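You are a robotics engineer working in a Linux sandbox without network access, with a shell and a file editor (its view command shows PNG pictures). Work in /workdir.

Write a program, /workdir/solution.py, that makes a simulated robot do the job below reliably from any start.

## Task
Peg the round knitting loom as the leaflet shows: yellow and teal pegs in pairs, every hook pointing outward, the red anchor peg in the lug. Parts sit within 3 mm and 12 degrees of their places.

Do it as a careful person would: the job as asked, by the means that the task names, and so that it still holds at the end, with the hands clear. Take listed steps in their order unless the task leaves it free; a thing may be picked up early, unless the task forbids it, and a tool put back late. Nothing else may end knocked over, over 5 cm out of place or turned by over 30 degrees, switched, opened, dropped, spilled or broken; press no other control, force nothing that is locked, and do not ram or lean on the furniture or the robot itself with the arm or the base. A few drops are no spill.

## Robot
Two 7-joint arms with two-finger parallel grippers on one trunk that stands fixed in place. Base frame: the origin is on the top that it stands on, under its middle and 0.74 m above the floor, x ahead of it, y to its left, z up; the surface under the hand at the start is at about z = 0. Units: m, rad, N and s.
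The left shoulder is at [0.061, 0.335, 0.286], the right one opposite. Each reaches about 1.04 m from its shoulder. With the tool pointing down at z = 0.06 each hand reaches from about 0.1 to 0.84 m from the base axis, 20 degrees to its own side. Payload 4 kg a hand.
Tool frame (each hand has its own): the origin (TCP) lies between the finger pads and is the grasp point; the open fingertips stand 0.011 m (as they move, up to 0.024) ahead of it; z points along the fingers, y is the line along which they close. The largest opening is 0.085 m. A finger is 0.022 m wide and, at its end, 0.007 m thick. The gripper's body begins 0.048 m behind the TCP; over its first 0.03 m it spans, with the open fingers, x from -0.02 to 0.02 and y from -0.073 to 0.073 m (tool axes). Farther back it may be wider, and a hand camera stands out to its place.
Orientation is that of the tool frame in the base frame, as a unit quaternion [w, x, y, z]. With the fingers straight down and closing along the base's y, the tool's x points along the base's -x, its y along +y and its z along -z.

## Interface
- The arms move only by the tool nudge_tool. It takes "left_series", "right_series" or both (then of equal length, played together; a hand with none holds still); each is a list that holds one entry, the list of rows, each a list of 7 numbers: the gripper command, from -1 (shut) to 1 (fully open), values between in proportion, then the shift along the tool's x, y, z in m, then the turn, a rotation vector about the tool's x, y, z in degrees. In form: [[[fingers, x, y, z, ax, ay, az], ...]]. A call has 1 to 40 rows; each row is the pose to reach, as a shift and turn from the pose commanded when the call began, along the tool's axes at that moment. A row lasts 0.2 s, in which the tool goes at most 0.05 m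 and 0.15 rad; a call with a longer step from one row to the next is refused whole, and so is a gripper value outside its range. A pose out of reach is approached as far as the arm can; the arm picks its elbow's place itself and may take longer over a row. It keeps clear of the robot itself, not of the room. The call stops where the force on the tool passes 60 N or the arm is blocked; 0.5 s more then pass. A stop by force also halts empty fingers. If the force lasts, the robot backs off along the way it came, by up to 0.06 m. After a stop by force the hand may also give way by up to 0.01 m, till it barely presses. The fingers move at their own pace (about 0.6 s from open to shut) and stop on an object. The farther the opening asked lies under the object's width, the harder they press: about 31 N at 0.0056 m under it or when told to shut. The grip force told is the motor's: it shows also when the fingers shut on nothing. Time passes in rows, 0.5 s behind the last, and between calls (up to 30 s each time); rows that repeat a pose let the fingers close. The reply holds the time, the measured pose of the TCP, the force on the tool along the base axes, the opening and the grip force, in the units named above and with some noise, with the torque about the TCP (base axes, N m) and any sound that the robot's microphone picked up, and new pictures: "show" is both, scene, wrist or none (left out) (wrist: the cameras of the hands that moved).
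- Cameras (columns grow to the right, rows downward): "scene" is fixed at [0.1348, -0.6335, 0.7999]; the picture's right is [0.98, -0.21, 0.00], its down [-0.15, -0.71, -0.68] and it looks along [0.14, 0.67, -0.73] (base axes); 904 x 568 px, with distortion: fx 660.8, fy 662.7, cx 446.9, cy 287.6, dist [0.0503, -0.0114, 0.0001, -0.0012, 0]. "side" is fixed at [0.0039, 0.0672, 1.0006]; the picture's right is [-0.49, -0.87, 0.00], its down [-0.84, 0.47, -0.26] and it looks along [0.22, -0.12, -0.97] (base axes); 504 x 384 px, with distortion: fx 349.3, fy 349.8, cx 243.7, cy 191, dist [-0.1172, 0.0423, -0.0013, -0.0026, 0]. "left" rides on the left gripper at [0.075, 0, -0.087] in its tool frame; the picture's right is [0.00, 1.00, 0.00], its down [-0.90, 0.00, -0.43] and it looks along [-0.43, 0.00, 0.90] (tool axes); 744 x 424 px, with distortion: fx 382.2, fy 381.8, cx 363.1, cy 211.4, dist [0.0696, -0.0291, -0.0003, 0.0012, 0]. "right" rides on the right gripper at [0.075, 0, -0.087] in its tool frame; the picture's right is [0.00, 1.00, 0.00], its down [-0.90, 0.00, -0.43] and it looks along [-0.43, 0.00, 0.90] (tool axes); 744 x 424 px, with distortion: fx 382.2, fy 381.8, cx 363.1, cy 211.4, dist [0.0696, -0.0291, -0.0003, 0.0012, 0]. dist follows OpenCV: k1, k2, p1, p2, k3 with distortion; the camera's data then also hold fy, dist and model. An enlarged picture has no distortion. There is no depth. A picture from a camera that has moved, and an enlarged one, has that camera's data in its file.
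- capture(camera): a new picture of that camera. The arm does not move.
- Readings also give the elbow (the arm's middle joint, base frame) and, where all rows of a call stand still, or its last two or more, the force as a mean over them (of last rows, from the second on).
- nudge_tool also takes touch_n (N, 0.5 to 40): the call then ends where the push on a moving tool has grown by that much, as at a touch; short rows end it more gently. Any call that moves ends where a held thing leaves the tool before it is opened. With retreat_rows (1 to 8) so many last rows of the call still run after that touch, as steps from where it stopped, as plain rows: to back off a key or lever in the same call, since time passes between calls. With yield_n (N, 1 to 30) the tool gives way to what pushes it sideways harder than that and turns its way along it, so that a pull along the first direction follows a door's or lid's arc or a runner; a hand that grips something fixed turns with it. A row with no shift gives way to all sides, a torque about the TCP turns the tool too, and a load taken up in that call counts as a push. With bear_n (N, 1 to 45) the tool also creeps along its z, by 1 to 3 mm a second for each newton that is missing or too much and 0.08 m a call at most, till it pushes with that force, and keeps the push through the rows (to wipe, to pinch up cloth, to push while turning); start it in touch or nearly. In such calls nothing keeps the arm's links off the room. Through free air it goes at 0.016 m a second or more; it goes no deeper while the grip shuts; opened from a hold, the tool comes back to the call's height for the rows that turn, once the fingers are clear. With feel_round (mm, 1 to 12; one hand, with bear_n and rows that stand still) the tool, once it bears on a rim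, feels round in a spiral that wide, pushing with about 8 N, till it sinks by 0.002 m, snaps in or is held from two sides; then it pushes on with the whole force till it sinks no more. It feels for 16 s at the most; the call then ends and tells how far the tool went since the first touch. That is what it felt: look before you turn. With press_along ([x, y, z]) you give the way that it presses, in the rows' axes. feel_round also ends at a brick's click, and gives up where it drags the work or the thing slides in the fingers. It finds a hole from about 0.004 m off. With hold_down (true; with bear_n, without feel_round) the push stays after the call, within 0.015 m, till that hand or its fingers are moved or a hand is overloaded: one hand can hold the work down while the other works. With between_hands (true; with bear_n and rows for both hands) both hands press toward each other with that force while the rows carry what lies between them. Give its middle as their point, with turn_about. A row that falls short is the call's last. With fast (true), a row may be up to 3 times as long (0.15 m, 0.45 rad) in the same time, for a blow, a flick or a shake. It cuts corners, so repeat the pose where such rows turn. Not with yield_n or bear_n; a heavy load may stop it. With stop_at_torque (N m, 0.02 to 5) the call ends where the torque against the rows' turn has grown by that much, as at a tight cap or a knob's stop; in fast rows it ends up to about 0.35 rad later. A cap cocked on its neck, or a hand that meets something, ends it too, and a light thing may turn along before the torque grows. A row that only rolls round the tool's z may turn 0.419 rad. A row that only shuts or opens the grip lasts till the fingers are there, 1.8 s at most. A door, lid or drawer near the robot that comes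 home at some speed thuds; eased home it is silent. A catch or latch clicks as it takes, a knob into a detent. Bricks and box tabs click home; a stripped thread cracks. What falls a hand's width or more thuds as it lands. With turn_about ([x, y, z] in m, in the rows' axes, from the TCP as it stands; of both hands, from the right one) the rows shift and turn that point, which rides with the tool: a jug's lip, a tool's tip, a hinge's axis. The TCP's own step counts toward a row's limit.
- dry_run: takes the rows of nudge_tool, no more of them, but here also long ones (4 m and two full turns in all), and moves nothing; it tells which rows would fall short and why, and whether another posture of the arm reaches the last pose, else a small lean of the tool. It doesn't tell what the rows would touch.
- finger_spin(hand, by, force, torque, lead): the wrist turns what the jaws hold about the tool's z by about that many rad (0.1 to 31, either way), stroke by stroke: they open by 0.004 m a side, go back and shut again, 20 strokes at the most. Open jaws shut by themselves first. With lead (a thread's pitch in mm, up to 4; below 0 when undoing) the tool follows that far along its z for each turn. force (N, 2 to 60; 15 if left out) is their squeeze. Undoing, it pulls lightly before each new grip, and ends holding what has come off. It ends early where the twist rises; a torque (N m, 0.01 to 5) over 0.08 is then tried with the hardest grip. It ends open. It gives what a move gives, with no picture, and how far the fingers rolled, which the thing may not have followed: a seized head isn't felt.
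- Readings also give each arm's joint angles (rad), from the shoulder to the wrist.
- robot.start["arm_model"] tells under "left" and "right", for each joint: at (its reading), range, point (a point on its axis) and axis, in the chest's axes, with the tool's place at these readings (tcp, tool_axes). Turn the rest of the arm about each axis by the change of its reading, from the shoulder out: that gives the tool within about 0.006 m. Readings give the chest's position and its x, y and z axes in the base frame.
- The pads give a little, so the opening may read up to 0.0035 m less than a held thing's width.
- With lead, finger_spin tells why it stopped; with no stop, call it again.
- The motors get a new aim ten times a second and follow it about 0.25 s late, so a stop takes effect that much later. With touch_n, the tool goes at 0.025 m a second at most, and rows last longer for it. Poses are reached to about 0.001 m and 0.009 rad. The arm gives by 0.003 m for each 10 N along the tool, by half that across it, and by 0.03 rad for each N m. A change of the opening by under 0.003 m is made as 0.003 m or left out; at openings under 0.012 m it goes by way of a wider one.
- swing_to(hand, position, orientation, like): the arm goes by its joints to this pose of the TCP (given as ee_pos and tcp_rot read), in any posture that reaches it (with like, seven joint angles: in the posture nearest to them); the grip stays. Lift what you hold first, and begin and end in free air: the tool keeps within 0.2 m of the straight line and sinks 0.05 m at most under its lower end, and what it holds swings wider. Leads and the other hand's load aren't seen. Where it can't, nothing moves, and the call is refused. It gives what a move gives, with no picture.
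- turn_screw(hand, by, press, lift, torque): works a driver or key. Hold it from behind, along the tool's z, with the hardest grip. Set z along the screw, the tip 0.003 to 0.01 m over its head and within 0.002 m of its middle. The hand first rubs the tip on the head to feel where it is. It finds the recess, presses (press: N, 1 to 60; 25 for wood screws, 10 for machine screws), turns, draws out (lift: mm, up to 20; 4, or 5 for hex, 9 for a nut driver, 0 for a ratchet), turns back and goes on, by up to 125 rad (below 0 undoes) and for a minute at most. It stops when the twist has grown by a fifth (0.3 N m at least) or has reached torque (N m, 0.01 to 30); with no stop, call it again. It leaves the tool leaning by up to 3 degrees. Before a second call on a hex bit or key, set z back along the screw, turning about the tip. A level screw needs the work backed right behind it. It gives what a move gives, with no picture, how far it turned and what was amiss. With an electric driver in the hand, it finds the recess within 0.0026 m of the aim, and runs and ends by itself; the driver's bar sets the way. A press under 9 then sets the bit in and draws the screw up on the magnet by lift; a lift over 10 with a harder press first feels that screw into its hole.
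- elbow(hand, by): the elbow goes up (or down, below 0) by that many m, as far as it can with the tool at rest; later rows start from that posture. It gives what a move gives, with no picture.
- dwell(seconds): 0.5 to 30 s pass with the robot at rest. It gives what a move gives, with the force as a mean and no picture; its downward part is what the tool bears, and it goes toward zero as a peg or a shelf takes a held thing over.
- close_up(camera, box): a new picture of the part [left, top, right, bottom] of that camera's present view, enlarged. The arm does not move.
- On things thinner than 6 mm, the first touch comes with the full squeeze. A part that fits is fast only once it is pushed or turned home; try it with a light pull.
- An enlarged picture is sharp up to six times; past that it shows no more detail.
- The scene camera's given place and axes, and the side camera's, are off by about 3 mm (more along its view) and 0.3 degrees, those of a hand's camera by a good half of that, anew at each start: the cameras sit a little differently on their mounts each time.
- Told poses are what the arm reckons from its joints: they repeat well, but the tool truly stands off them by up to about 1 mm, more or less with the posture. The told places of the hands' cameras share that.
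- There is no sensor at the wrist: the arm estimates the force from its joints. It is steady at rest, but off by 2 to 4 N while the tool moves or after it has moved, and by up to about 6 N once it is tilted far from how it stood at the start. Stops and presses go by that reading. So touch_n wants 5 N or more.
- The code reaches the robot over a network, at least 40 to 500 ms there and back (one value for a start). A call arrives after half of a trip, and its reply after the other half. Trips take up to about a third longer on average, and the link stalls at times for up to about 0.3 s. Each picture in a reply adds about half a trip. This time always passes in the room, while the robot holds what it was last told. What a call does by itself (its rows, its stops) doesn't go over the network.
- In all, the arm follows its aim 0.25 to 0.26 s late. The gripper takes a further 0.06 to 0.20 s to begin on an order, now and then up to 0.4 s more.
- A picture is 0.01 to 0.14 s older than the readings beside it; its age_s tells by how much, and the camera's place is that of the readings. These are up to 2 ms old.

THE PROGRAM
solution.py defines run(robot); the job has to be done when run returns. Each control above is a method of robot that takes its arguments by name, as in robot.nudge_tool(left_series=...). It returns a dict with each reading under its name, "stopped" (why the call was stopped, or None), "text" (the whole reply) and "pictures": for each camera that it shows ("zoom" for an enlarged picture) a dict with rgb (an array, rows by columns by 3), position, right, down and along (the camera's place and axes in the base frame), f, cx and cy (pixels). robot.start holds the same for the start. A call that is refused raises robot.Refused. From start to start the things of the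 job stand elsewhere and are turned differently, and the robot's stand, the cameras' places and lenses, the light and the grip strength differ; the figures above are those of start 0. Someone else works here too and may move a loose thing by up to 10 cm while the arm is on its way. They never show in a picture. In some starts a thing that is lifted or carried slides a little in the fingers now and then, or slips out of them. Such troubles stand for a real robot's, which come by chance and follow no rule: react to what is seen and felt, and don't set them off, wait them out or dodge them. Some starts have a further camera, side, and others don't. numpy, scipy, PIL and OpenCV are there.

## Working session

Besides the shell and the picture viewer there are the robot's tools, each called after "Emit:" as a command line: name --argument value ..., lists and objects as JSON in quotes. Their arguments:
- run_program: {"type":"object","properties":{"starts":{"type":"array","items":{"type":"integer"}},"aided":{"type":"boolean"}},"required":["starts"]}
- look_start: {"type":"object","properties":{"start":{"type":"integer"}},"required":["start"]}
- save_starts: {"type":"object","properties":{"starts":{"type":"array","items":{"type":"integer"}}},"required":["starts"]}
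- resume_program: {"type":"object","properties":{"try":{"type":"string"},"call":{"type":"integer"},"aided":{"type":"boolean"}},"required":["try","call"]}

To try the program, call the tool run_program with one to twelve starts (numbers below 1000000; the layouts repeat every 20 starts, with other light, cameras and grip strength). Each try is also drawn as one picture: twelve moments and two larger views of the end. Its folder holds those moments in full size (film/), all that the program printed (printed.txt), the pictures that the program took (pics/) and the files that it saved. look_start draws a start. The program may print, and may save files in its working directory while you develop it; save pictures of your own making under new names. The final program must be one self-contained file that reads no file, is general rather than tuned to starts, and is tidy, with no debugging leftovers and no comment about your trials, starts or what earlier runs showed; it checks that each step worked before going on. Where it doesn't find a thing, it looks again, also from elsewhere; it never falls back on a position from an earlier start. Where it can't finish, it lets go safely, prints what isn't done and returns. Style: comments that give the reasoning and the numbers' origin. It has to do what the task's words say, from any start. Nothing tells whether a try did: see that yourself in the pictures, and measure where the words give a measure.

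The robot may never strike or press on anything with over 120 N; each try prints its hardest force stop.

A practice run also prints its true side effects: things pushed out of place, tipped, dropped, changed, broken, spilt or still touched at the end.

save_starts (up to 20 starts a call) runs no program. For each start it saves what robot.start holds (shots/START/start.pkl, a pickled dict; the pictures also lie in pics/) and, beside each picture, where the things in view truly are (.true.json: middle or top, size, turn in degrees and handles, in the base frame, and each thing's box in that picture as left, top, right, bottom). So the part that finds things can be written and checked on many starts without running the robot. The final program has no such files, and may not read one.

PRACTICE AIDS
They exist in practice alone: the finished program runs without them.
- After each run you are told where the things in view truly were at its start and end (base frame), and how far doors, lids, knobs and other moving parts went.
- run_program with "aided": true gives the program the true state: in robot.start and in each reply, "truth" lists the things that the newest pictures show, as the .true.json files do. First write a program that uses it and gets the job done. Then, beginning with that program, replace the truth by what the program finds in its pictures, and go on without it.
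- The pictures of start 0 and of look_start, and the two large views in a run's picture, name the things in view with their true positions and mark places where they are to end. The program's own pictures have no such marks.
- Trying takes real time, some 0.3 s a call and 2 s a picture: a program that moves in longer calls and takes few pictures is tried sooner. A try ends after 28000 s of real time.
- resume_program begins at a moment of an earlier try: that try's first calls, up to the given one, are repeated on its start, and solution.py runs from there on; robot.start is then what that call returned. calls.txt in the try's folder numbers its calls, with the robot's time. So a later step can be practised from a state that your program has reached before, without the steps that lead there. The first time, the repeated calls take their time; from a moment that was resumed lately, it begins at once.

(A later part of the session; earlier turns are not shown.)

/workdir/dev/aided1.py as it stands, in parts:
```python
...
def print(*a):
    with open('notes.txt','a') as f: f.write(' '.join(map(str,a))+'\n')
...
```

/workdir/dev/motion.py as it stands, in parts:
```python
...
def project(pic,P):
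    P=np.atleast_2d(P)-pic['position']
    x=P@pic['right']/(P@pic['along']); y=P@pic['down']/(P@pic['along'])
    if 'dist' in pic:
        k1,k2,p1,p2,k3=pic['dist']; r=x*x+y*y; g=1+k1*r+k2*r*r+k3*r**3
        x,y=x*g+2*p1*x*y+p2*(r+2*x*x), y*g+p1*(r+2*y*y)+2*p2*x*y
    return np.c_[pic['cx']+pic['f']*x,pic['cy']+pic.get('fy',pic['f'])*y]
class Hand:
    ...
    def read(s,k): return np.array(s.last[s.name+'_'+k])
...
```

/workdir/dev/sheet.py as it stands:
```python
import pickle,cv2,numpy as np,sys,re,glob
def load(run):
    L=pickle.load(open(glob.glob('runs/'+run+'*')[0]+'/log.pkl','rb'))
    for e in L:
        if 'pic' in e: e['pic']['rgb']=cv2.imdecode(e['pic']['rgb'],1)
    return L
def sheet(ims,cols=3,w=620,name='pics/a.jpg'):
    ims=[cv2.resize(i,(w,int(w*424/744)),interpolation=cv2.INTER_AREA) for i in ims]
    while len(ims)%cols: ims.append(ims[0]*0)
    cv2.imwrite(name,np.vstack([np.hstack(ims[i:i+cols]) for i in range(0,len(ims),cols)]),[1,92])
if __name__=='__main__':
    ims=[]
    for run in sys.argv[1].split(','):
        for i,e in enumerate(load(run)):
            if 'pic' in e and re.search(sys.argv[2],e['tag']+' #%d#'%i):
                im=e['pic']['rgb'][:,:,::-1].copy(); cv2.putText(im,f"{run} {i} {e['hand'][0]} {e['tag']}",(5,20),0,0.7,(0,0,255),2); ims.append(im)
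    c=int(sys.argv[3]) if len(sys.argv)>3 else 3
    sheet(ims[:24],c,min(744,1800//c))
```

View /workdir/pics/a.jpg

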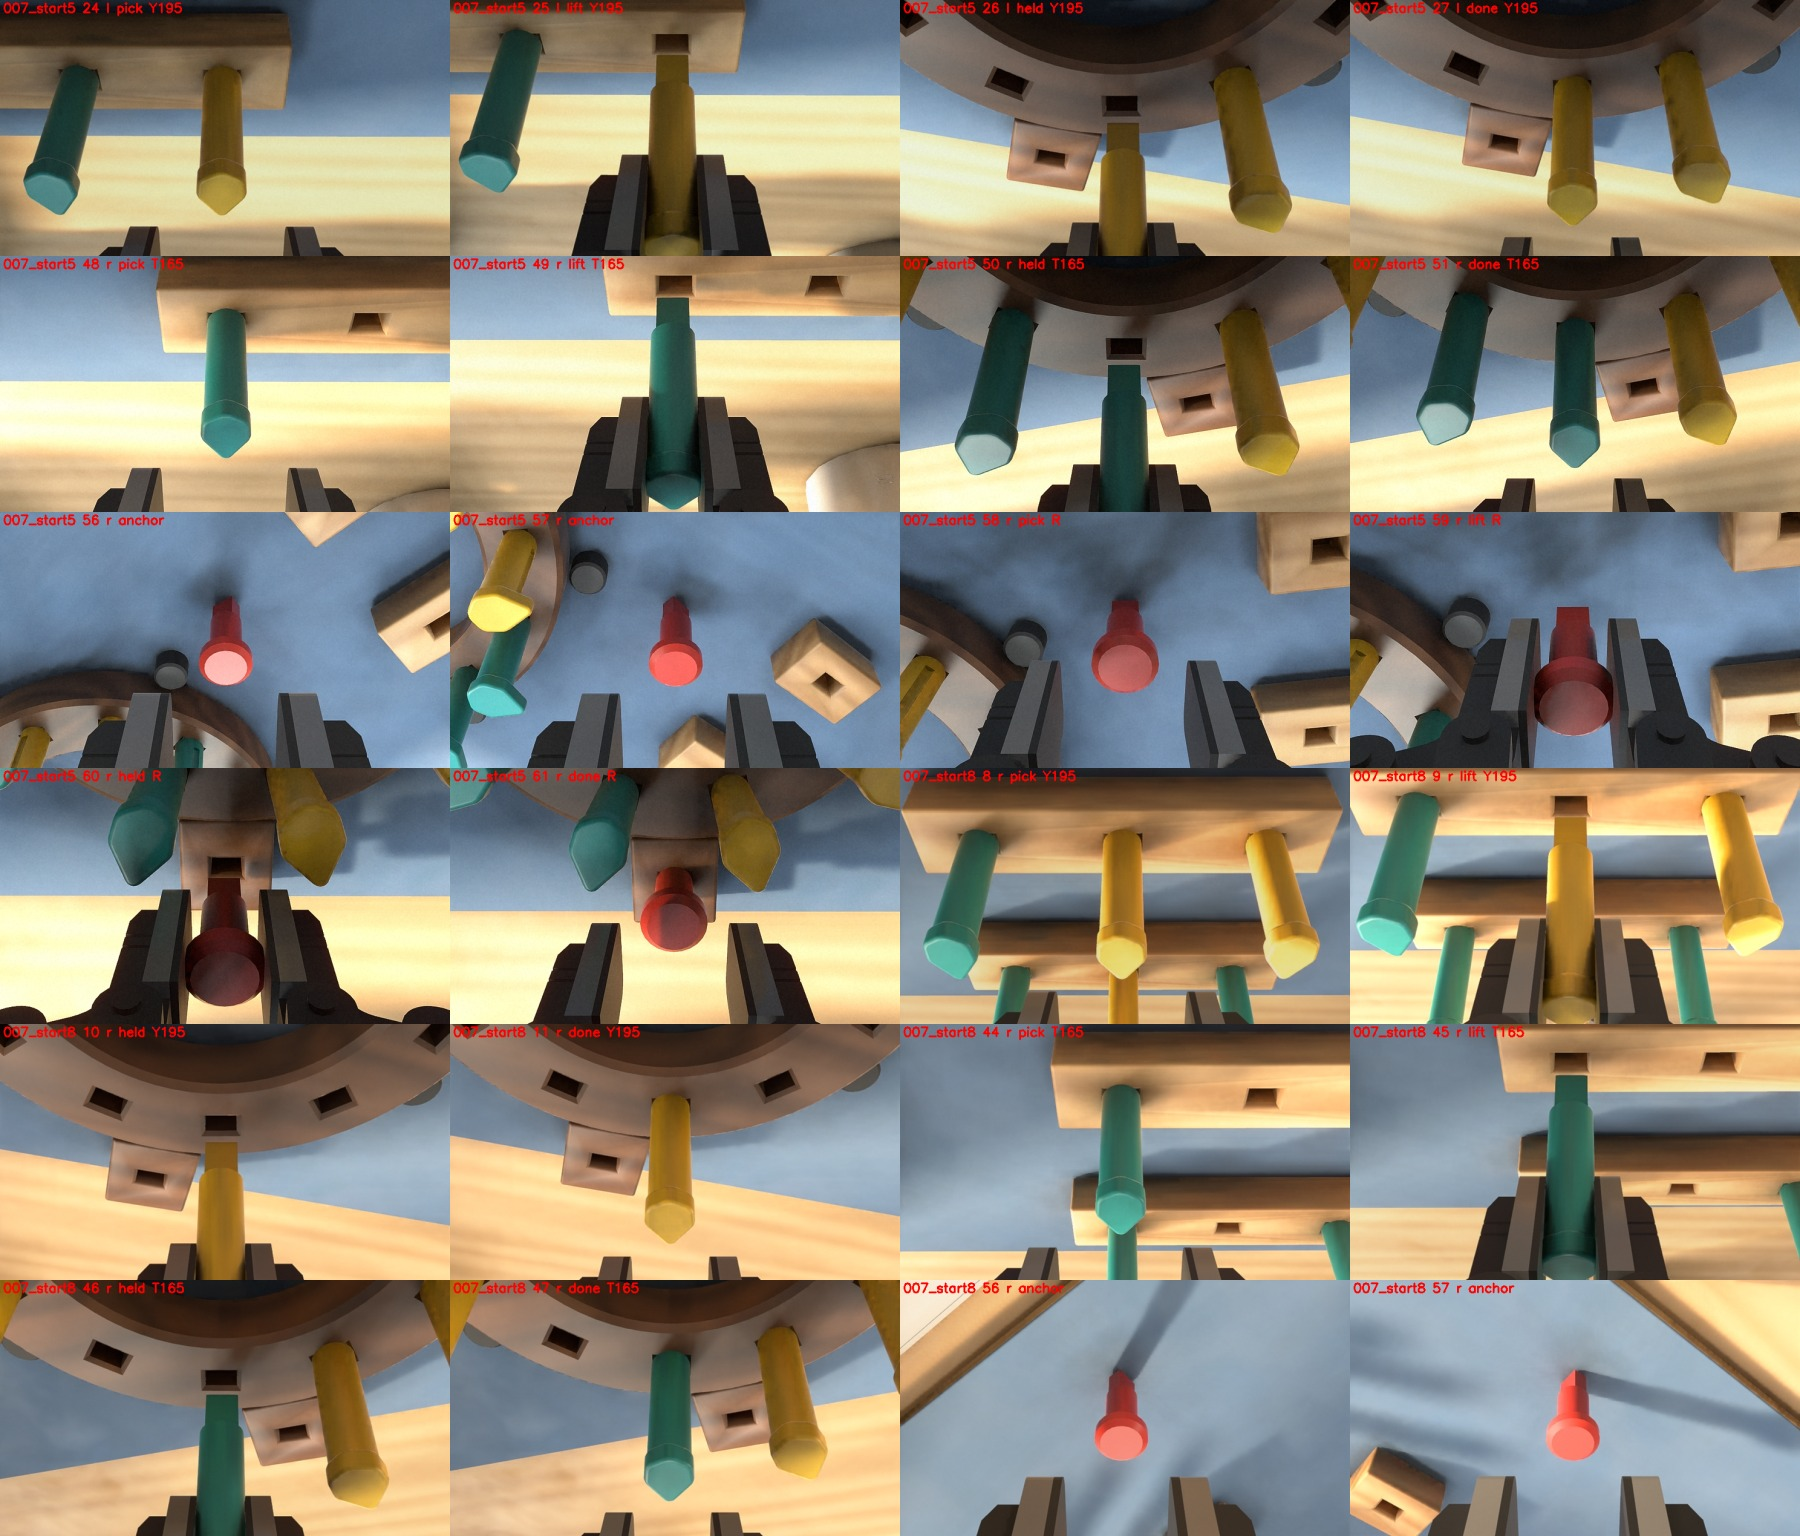

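```bash
cd /workdir; cat > dev/chk.py <<'E'
import json,glob,pickle,numpy as np,cv2,sys
sys.path.insert(0,'dev')
exec(open('dev/motion.py').read())
tiles=[]
for s in range(20):
    st=pickle.load(open(f'shots/{s}/start.pkl','rb'))
    T={}
    for f in glob.glob(f'shots/{s}/pics/*.true.json'):
        j=json.load(open(f))
        for t in (j if isinstance(j,list) else j.get('things',j)):
            T.setdefault(t['name'],t)
    r=T['loom ring']; l=T.get('knitting loom leaflet'); a=T.get('anchor peg')
    print(s,r['centre'],r['foot_top_z'],'leaf',l and (np.round(np.array(l['centre'])-r['centre'],3).tolist(),l['size'],l['yaw'],l['tilt']),'anchor',a and np.round(np.array(a['centre'])-r['centre']-[.014,0,0],3)[:2],list(st['pictures']),[k for k in T if not k.startswith(('loom','anchor','knit'))])
E
python3 dev/chk.py; ls runs/003_start0/pics | head -30
```

```text
0 [0.298, -0.03, 0.02] [0.009, 0.031] leaf ([0.337, 0.0, 0.113], [0.42, 0.193, 0.265], -90.0, 0) anchor [ 0.131 -0.229] ['scene', 'right', 'left', 'side'] []
1 [0.298, -0.13, 0.02] [0.009, 0.031] leaf ([0.337, 0.0, 0.113], [0.42, 0.193, 0.265], -90.0, 0) anchor [ 0.098 -0.191] ['scene', 'right', 'left', 'side'] []
2 [0.298, -0.03, 0.02] [0.009, 0.031] leaf ([0.337, 0.0, 0.113], [0.42, 0.193, 0.265], -90.0, 0) anchor [0.128 0.027] ['scene', 'right', 'left', 'side'] []
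3 [0.298, -0.03, 0.02] [0.009, 0.031] leaf ([0.337, 0.0, 0.113], [0.42, 0.193, 0.265], -90.0, 0) anchor [ 0.114 -0.017] ['scene', 'right', 'left', 'side'] []
4 [0.298, -0.08, 0.02] [0.009, 0.031] leaf ([0.337, 0.0, 0.113], [0.42, 0.193, 0.265], -90.0, 0) anchor [ 0.044 -0.23 ] ['scene', 'right', 'left', 'side'] []
5 [0.298, -0.03, 0.02] [0.009, 0.031] leaf ([0.337, 0.0, 0.113], [0.42, 0.193, 0.265], -90.0, 0) anchor [ 0.051 -0.111] ['scene', 'right', 'left', 'side'] []
6 [0.248, 0.07, 0.02] [0.009, 0.031] leaf ([0.337, 0.0, 0.113], [0.42, 0.193, 0.265], -90.0, 0) anchor [ 0.091 -0.147] ['scene', 'right', 'left', 'side'] []
7 [0.248, 0.07, 0.02] [0.009, 0.031] leaf ([0.337, 0.0, 0.113], [0.42, 0.193, 0.265], -90.0, 0) anchor [ 0.033 -0.16 ] ['scene', 'right', 'left', 'side'] []
8 [0.298, -0.13, 0.02] [0.009, 0.031] leaf ([0.337, 0.0, 0.113], [0.42, 0.193, 0.265], -90.0, 0) anchor [ 0.163 -0.2  ] ['scene', 'right', 'left', 'side'] []
9 [0.298, 0.02, 0.02] [0.009, 0.031] leaf ([0.337, 0.0, 0.113], [0.42, 0.193, 0.265], -90.0, 0) anchor [ 0.055 -0.111] ['scene', 'right', 'left', 'side'] []
10 [0.298, -0.03, 0.02] [0.009, 0.031] leaf ([0.337, 0.0, 0.113], [0.42, 0.193, 0.265], -90.0, 0) anchor [0.143 0.032] ['scene', 'right', 'left', 'side'] []
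11 [0.298, -0.03, 0.02] [0.009, 0.031] leaf ([0.337, 0.0, 0.113], [0.42, 0.193, 0.265], -90.0, 0) anchor [ 0.146 -0.006] ['scene', 'right', 'left', 'side'] []
12 [0.298, -0.03, 0.02] [0.009, 0.031] leaf ([0.337, 0.0, 0.113], [0.42, 0.193, 0.265], -90.0, 0) anchor [ 0.122 -0.004] ['scene', 'right', 'left', 'side'] []
13 [0.248, -0.03, 0.02] [0.009, 0.031] leaf ([0.337, 0.0, 0.113], [0.42, 0.193, 0.265], -90.0, 0) anchor [0.117 0.025] ['scene', 'right', 'left', 'side'] []
14 [0.248, 0.07, 0.02] [0.009, 0.031] leaf ([0.337, 0.0, 0.113], [0.42, 0.193, 0.265], -90.0, 0) anchor [0.11  0.036] ['scene', 'right', 'left', 'side'] []
15 [0.298, -0.08, 0.02] [0.009, 0.031] leaf ([0.337, 0.0, 0.113], [0.42, 0.193, 0.265], -90.0, 0) anchor [ 0.109 -0.157] ['scene', 'right', 'left', 'side'] []
16 [0.298, -0.08, 0.02] [0.009, 0.031] leaf ([0.337, 0.0, 0.113], [0.42, 0.193, 0.265], -90.0, 0) anchor [ 0.038 -0.201] ['scene', 'right', 'left', 'side'] []
17 [0.248, -0.08, 0.02] [0.009, 0.031] leaf ([0.335, -0.015, 0.113], [0.42, 0.193, 0.265], -90.0, 0) anchor [ 0.162 -0.191] ['scene', 'right', 'left', 'side'] []
18 [0.298, -0.03, 0.02] [0.009, 0.031] leaf ([0.337, 0.0, 0.113], [0.42, 0.193, 0.265], -90.0, 0) anchor [0.113 0.158] ['scene', 'right', 'left', 'side'] []
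19 [0.298, -0.03, 0.02] [0.009, 0.031] leaf ([0.337, 0.0, 0.113], [0.42, 0.193, 0.265], -90.0, 0) anchor [ 0.116 -0.004] ['scene', 'right', 'left', 'side'] []
000_left.json
000_left.png
000_right.json
000_right.png
000_scene.json
000_scene.png
000_side.json
000_side.png
005_right.json
005_right.png
006_zoom.json
006_zoom.png
007_right.json
007_right.png
008_right.json
008_right.png
010_zoom.json
010_zoom.png
017_right.json
017_right.png
018_zoom.json
018_zoom.png
019_zoom.json
019_zoom.png
022_left.json
022_left.png
023_zoom.json
023_zoom.png
024_right.json
024_right.png
```

```bash
cd /workdir; cat > dev/chk.py <<'E'
import json,glob,pickle,numpy as np,cv2,sys
sys.path.insert(0,'dev')
exec(open('dev/motion.py').read())
tiles=[]
for s in range(20):
    st=pickle.load(open(f'shots/{s}/start.pkl','rb'))
    T={}
    for f in glob.glob(f'shots/{s}/pics/*.true.json'):
        j=json.load(open(f))
        for t in (j if isinstance(j,list) else j.get('things',j)):
            T.setdefault(t['name'],t)
    c=np.array(T['knitting loom leaflet']['centre'])
    v,u=np.mgrid[1:0:150j,1:-1:220j]
    P=np.stack([c[0]-0.0965+0.188*v,c[1]+0.21*u,0.265*v],-1).reshape(-1,3)
    row=[]
    for k in ('scene','side'):
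        p=st['pictures'][k]; uv=project(p,P).reshape(150,220,2).astype('f4')
        row.append(cv2.remap(p['rgb'][:,:,::-1],uv[...,0],uv[...,1],cv2.INTER_CUBIC))
    im=np.hstack(row); cv2.putText(im,str(s),(3,14),0,.5,(0,0,255),2); tiles.append(im)
cv2.imwrite('pics/a.jpg',np.vstack([np.hstack(tiles[i:i+4]) for i in range(0,20,4)]),[1,95])
from sheet import load
L=load('007_start2'); ring=np.array([.312,-.03,0])
x,y=np.mgrid[0.13:-0.13:-0.0005,0.32:-0.32:-0.0005]
ims=[]
for i,z in ((4,0.027),(0,0.027)):
    p=L[i]['pic']; uv=project(p,np.stack([x+ring[0],y+ring[1],x*0+z],-1).reshape(-1,3)).reshape(*x.shape,2).astype('f4')
    im=cv2.remap(p['rgb'][:,:,::-1],uv[...,0],uv[...,1],cv2.INTER_CUBIC); ims.append(im)
im=np.where((y<0)[...,None],ims[0],ims[1]).copy()
for k in range(-300,301,20):
    cv2.line(im,(640-2*k,0),(640-2*k,8),(0,0,255)); cv2.putText(im,str(k),(640-2*k-12,20),0,.33,(0,0,255))
    cv2.line(im,(0,260-2*k),(8,260-2*k),(0,0,255)); cv2.putText(im,str(k),(10,260-2*k+4),0,.33,(0,0,255))
def box(cx,cy,a,b): cv2.rectangle(im,(int(640-2*(cy+b)),int(260-2*(cx+a))),(int(640-2*(cy-b)),int(260-2*(cx-a))),(0,255,0))
for cx in (0,-70):
    for cy in (220,-220): box(cx,cy,13,65)
box(70,-175,13,18)
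for a in (60,120,240,300): cv2.circle(im,(int(640-2*86*np.sin(np.radians(a))),int(260-2*86*np.cos(np.radians(a)))),12,(0,255,0))
cv2.imwrite('pics/b.png',im)
E
python3 dev/chk.py
```

```text
(no output)
```

View /workdir/pics/a.jpg

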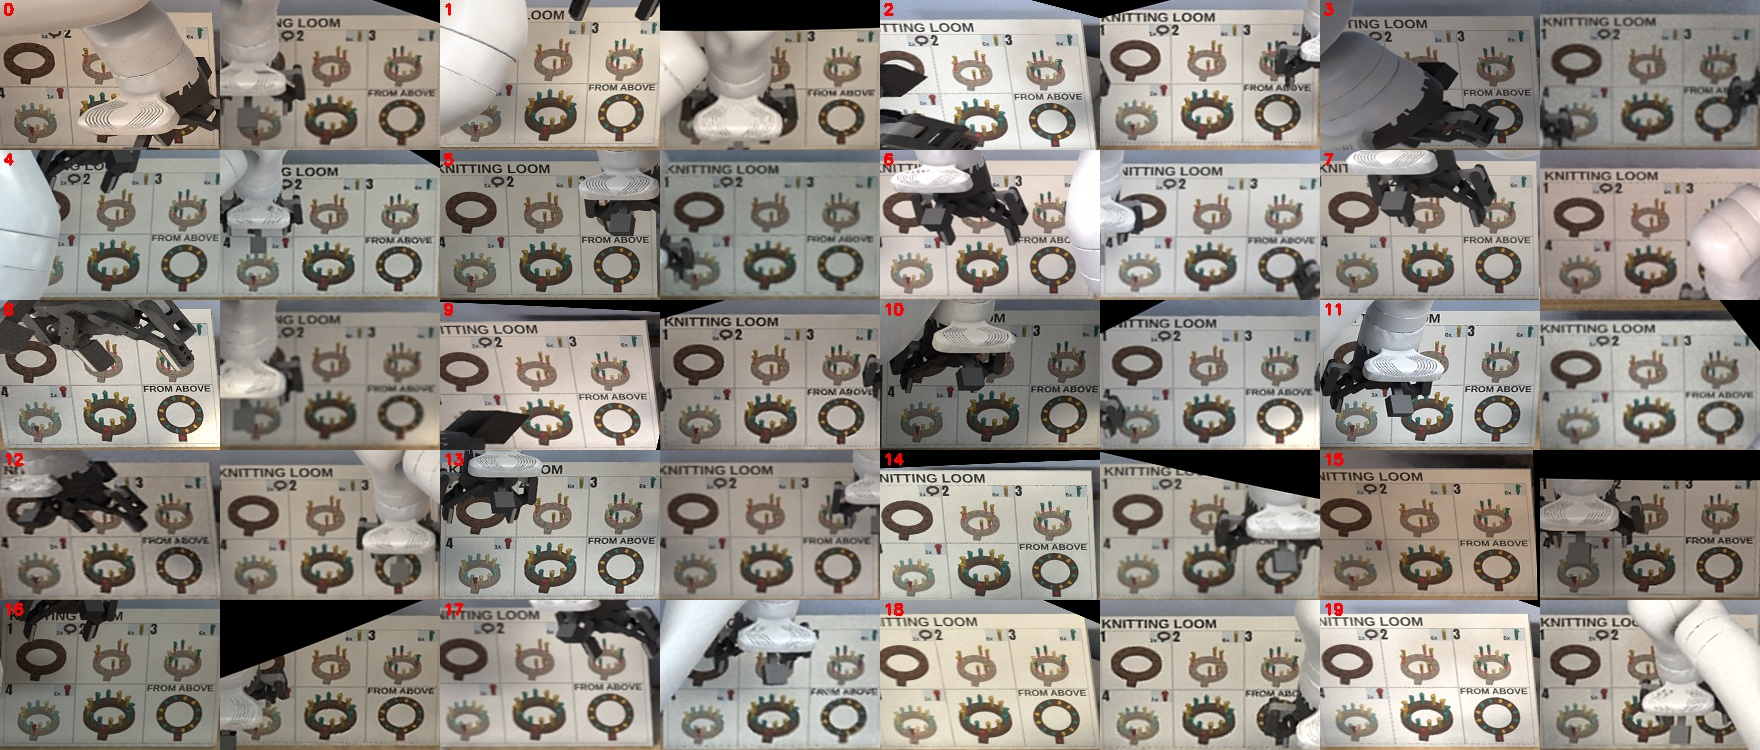

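View /workdir/pics/b.png

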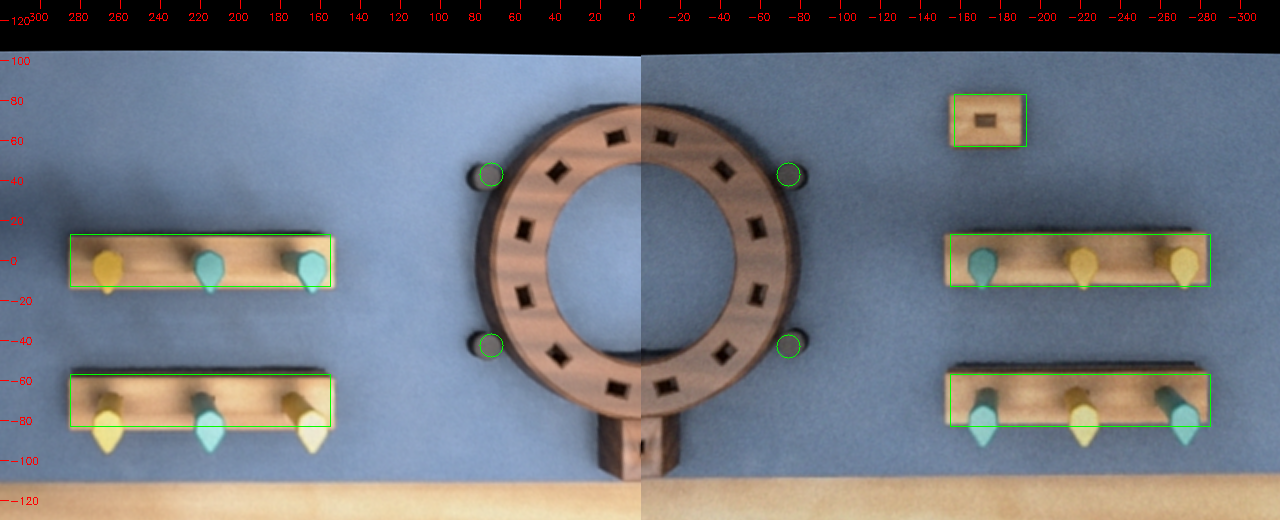

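```bash
cd /workdir; cat > dev/chk.py <<'E'
import json,glob,pickle,numpy as np,cv2,sys
sys.path.insert(0,'dev')
exec(open('dev/motion.py').read())
tiles=[]
for s in range(20):
    st=pickle.load(open(f'shots/{s}/start.pkl','rb'))
    T={}
    for f in glob.glob(f'shots/{s}/pics/*.true.json'):
        j=json.load(open(f))
        for t in (j if isinstance(j,list) else j.get('things',j)):
            T.setdefault(t['name'],t)
    c=np.array(T['knitting loom leaflet']['centre'])
    v,u=np.mgrid[0.42:0.0:140j,-0.33:-0.95:140j]
    P=np.stack([c[0]-0.0965+0.188*v,c[1]+0.21*u,0.265*v],-1).reshape(-1,3)
    row=[]
    for k in ('scene','side'):
        p=st['pictures'][k]; uv=project(p,P).reshape(140,140,2).astype('f4')
        im=cv2.remap(p['rgb'][:,:,::-1],uv[...,0],uv[...,1],cv2.INTER_CUBIC).astype('f4')
        im=im/np.percentile(im,85,axis=(0,1))*330; g=im.mean(2,keepdims=True); row.append(np.clip(g+(im-g)*1.8,0,255).astype('u1'))
    im=np.hstack(row); cv2.putText(im,str(s),(3,14),0,.5,(0,0,255),2); tiles.append(im)
cv2.imwrite('pics/a.jpg',np.vstack([np.hstack(tiles[i:i+5]) for i in range(0,20,5)]),[1,95])
E
python3 dev/chk.py
cat > dev/col.py <<'E'
import sys,glob,pickle,numpy as np,cv2
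sys.path.insert(0,'dev'); from sheet import load
exec(open('dev/motion.py').read())
rng=np.random.default_rng(0)
D={k:[] for k in 'YTRMWKO'}
for run in sorted(glob.glob('runs/00[67]_*')):
    L=load(run[5:])
    ring=[np.array(t['centre']) for e in L for t in e['truth'] if t['name']=='loom ring'][0]+[.014,0,0]; ring[2]=0
    def take(k,p,P):
        uv=np.round(project(p,P)).astype(int); ok=(uv[:,0]>=0)&(uv[:,0]<744)&(uv[:,1]>=0)&(uv[:,1]<(260 if k in 'MWKO' else 420))
        D[k].append(cv2.blur(p['rgb'],(3,3))[uv[ok,1],uv[ok,0]])
    for e in L:
        w=e['tag'].split(); p=e['pic']
        if w[0] in('done','held') and w[1][0] in 'YT' or w[0] in('pick','done','held','lift'):
            near=min([t for t in e['truth'] if 'peg' in t['name']],key=lambda t:np.linalg.norm(np.array(t['centre'])-e['pose'][:3,3]+[0,0,.04]))
            c=np.array(near['centre']); n=60 if w[1]!='R' else 600
            take(w[1][0],p,c+np.c_[rng.uniform(-.001,.001,(n,2)),rng.uniform(-.005,.027 if w[1]!='R' else .02,n)])
        if w[0] in('survey','ring'):
            n=300; a=rng.uniform(0,6.28,n)
            take('M',p,ring+np.c_[rng.uniform(-.1,.19,n),rng.uniform(.31,.39,n)*rng.choice([-1,1],n),a*0+.009]); take('M',p,ring+np.c_[.02*np.cos(a),.02*np.sin(a),a*0+.009])
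            take('W',p,ring+np.c_[rng.uniform(-.2,-.13,n),rng.uniform(-.4,.4,n),a*0])
            if w[0]=='ring': take('O',p,ring+np.c_[.073*np.cos(a),.073*np.sin(a),a*0+.031])
        if w[0]=='pick' and w[1]!='R':
            n=40; take('K',p,c*[1,1,0]+np.c_[rng.uniform(-.008,.008,n),rng.uniform(.012,.017,n)*rng.choice([-1,1],n),np.full(n,.027)])
im=np.zeros((700,1440,3),'u1')+40
for k,col in zip('WKOMYTR',[(200,200,200),(255,0,255),(0,100,200),(255,120,0),(0,255,255),(0,255,0),(0,0,255)]):
    c=np.vstack(D[k]); h=cv2.cvtColor(c[None].astype('f4')/255,cv2.COLOR_RGB2HSV)[0]
    print(k,len(c),'hue',np.percentile((h[:,0]+60)%360-60,[1,5,50,95,99]).round(),'sat',np.percentile(h[:,1],[1,5,50,95,99]).round(2),'val',np.percentile(h[:,2],[1,5,50,95,99]).round(2))
    im[np.clip(699-h[:,1]*699,0,699).astype(int),np.clip((h[:,0]+30)%360*5,0,1439).astype(int)]=col
for hh in range(-30,260,10): cv2.putText(im,str(hh),((hh+30)*5,695),0,.4,(255,255,255))
for s in range(1,10): cv2.putText(im,str(s/10),(0,700-s*70),0,.4,(255,255,255))
cv2.imwrite('pics/b.png',im)
E
python3 dev/col.py
```

```text
W 2065 hue [  0.  31.  46.  75. 120.] sat [0.   0.04 0.24 0.41 0.45] val [0.61 0.76 0.96 1.   1.  ]
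K 4800 hue [27. 28. 33. 57. 60.] sat [0.08 0.21 0.38 0.46 0.51] val [0.49 0.56 0.87 1.   1.  ]
O 7390 hue [14. 17. 21. 27. 29.] sat [0.14 0.18 0.31 0.47 0.54] val [0.33 0.38 0.59 0.94 1.  ]
M 21548 hue [206. 208. 213. 217. 218.] sat [0.16 0.21 0.31 0.37 0.38] val [0.38 0.45 0.64 0.87 0.95]
Y 12275 hue [36. 37. 40. 48. 59.] sat [0.26 0.53 0.74 0.81 0.84] val [0.34 0.41 0.62 0.95 1.  ]
T 12355 hue [153. 162. 174. 181. 184.] sat [0.28 0.4  0.57 0.68 0.7 ] val [0.22 0.26 0.39 0.64 0.9 ]
R 22800 hue [-12.  -2.   2.   7.   9.] sat [0.21 0.32 0.64 0.78 0.85] val [0.22 0.26 0.46 0.85 0.96]
```

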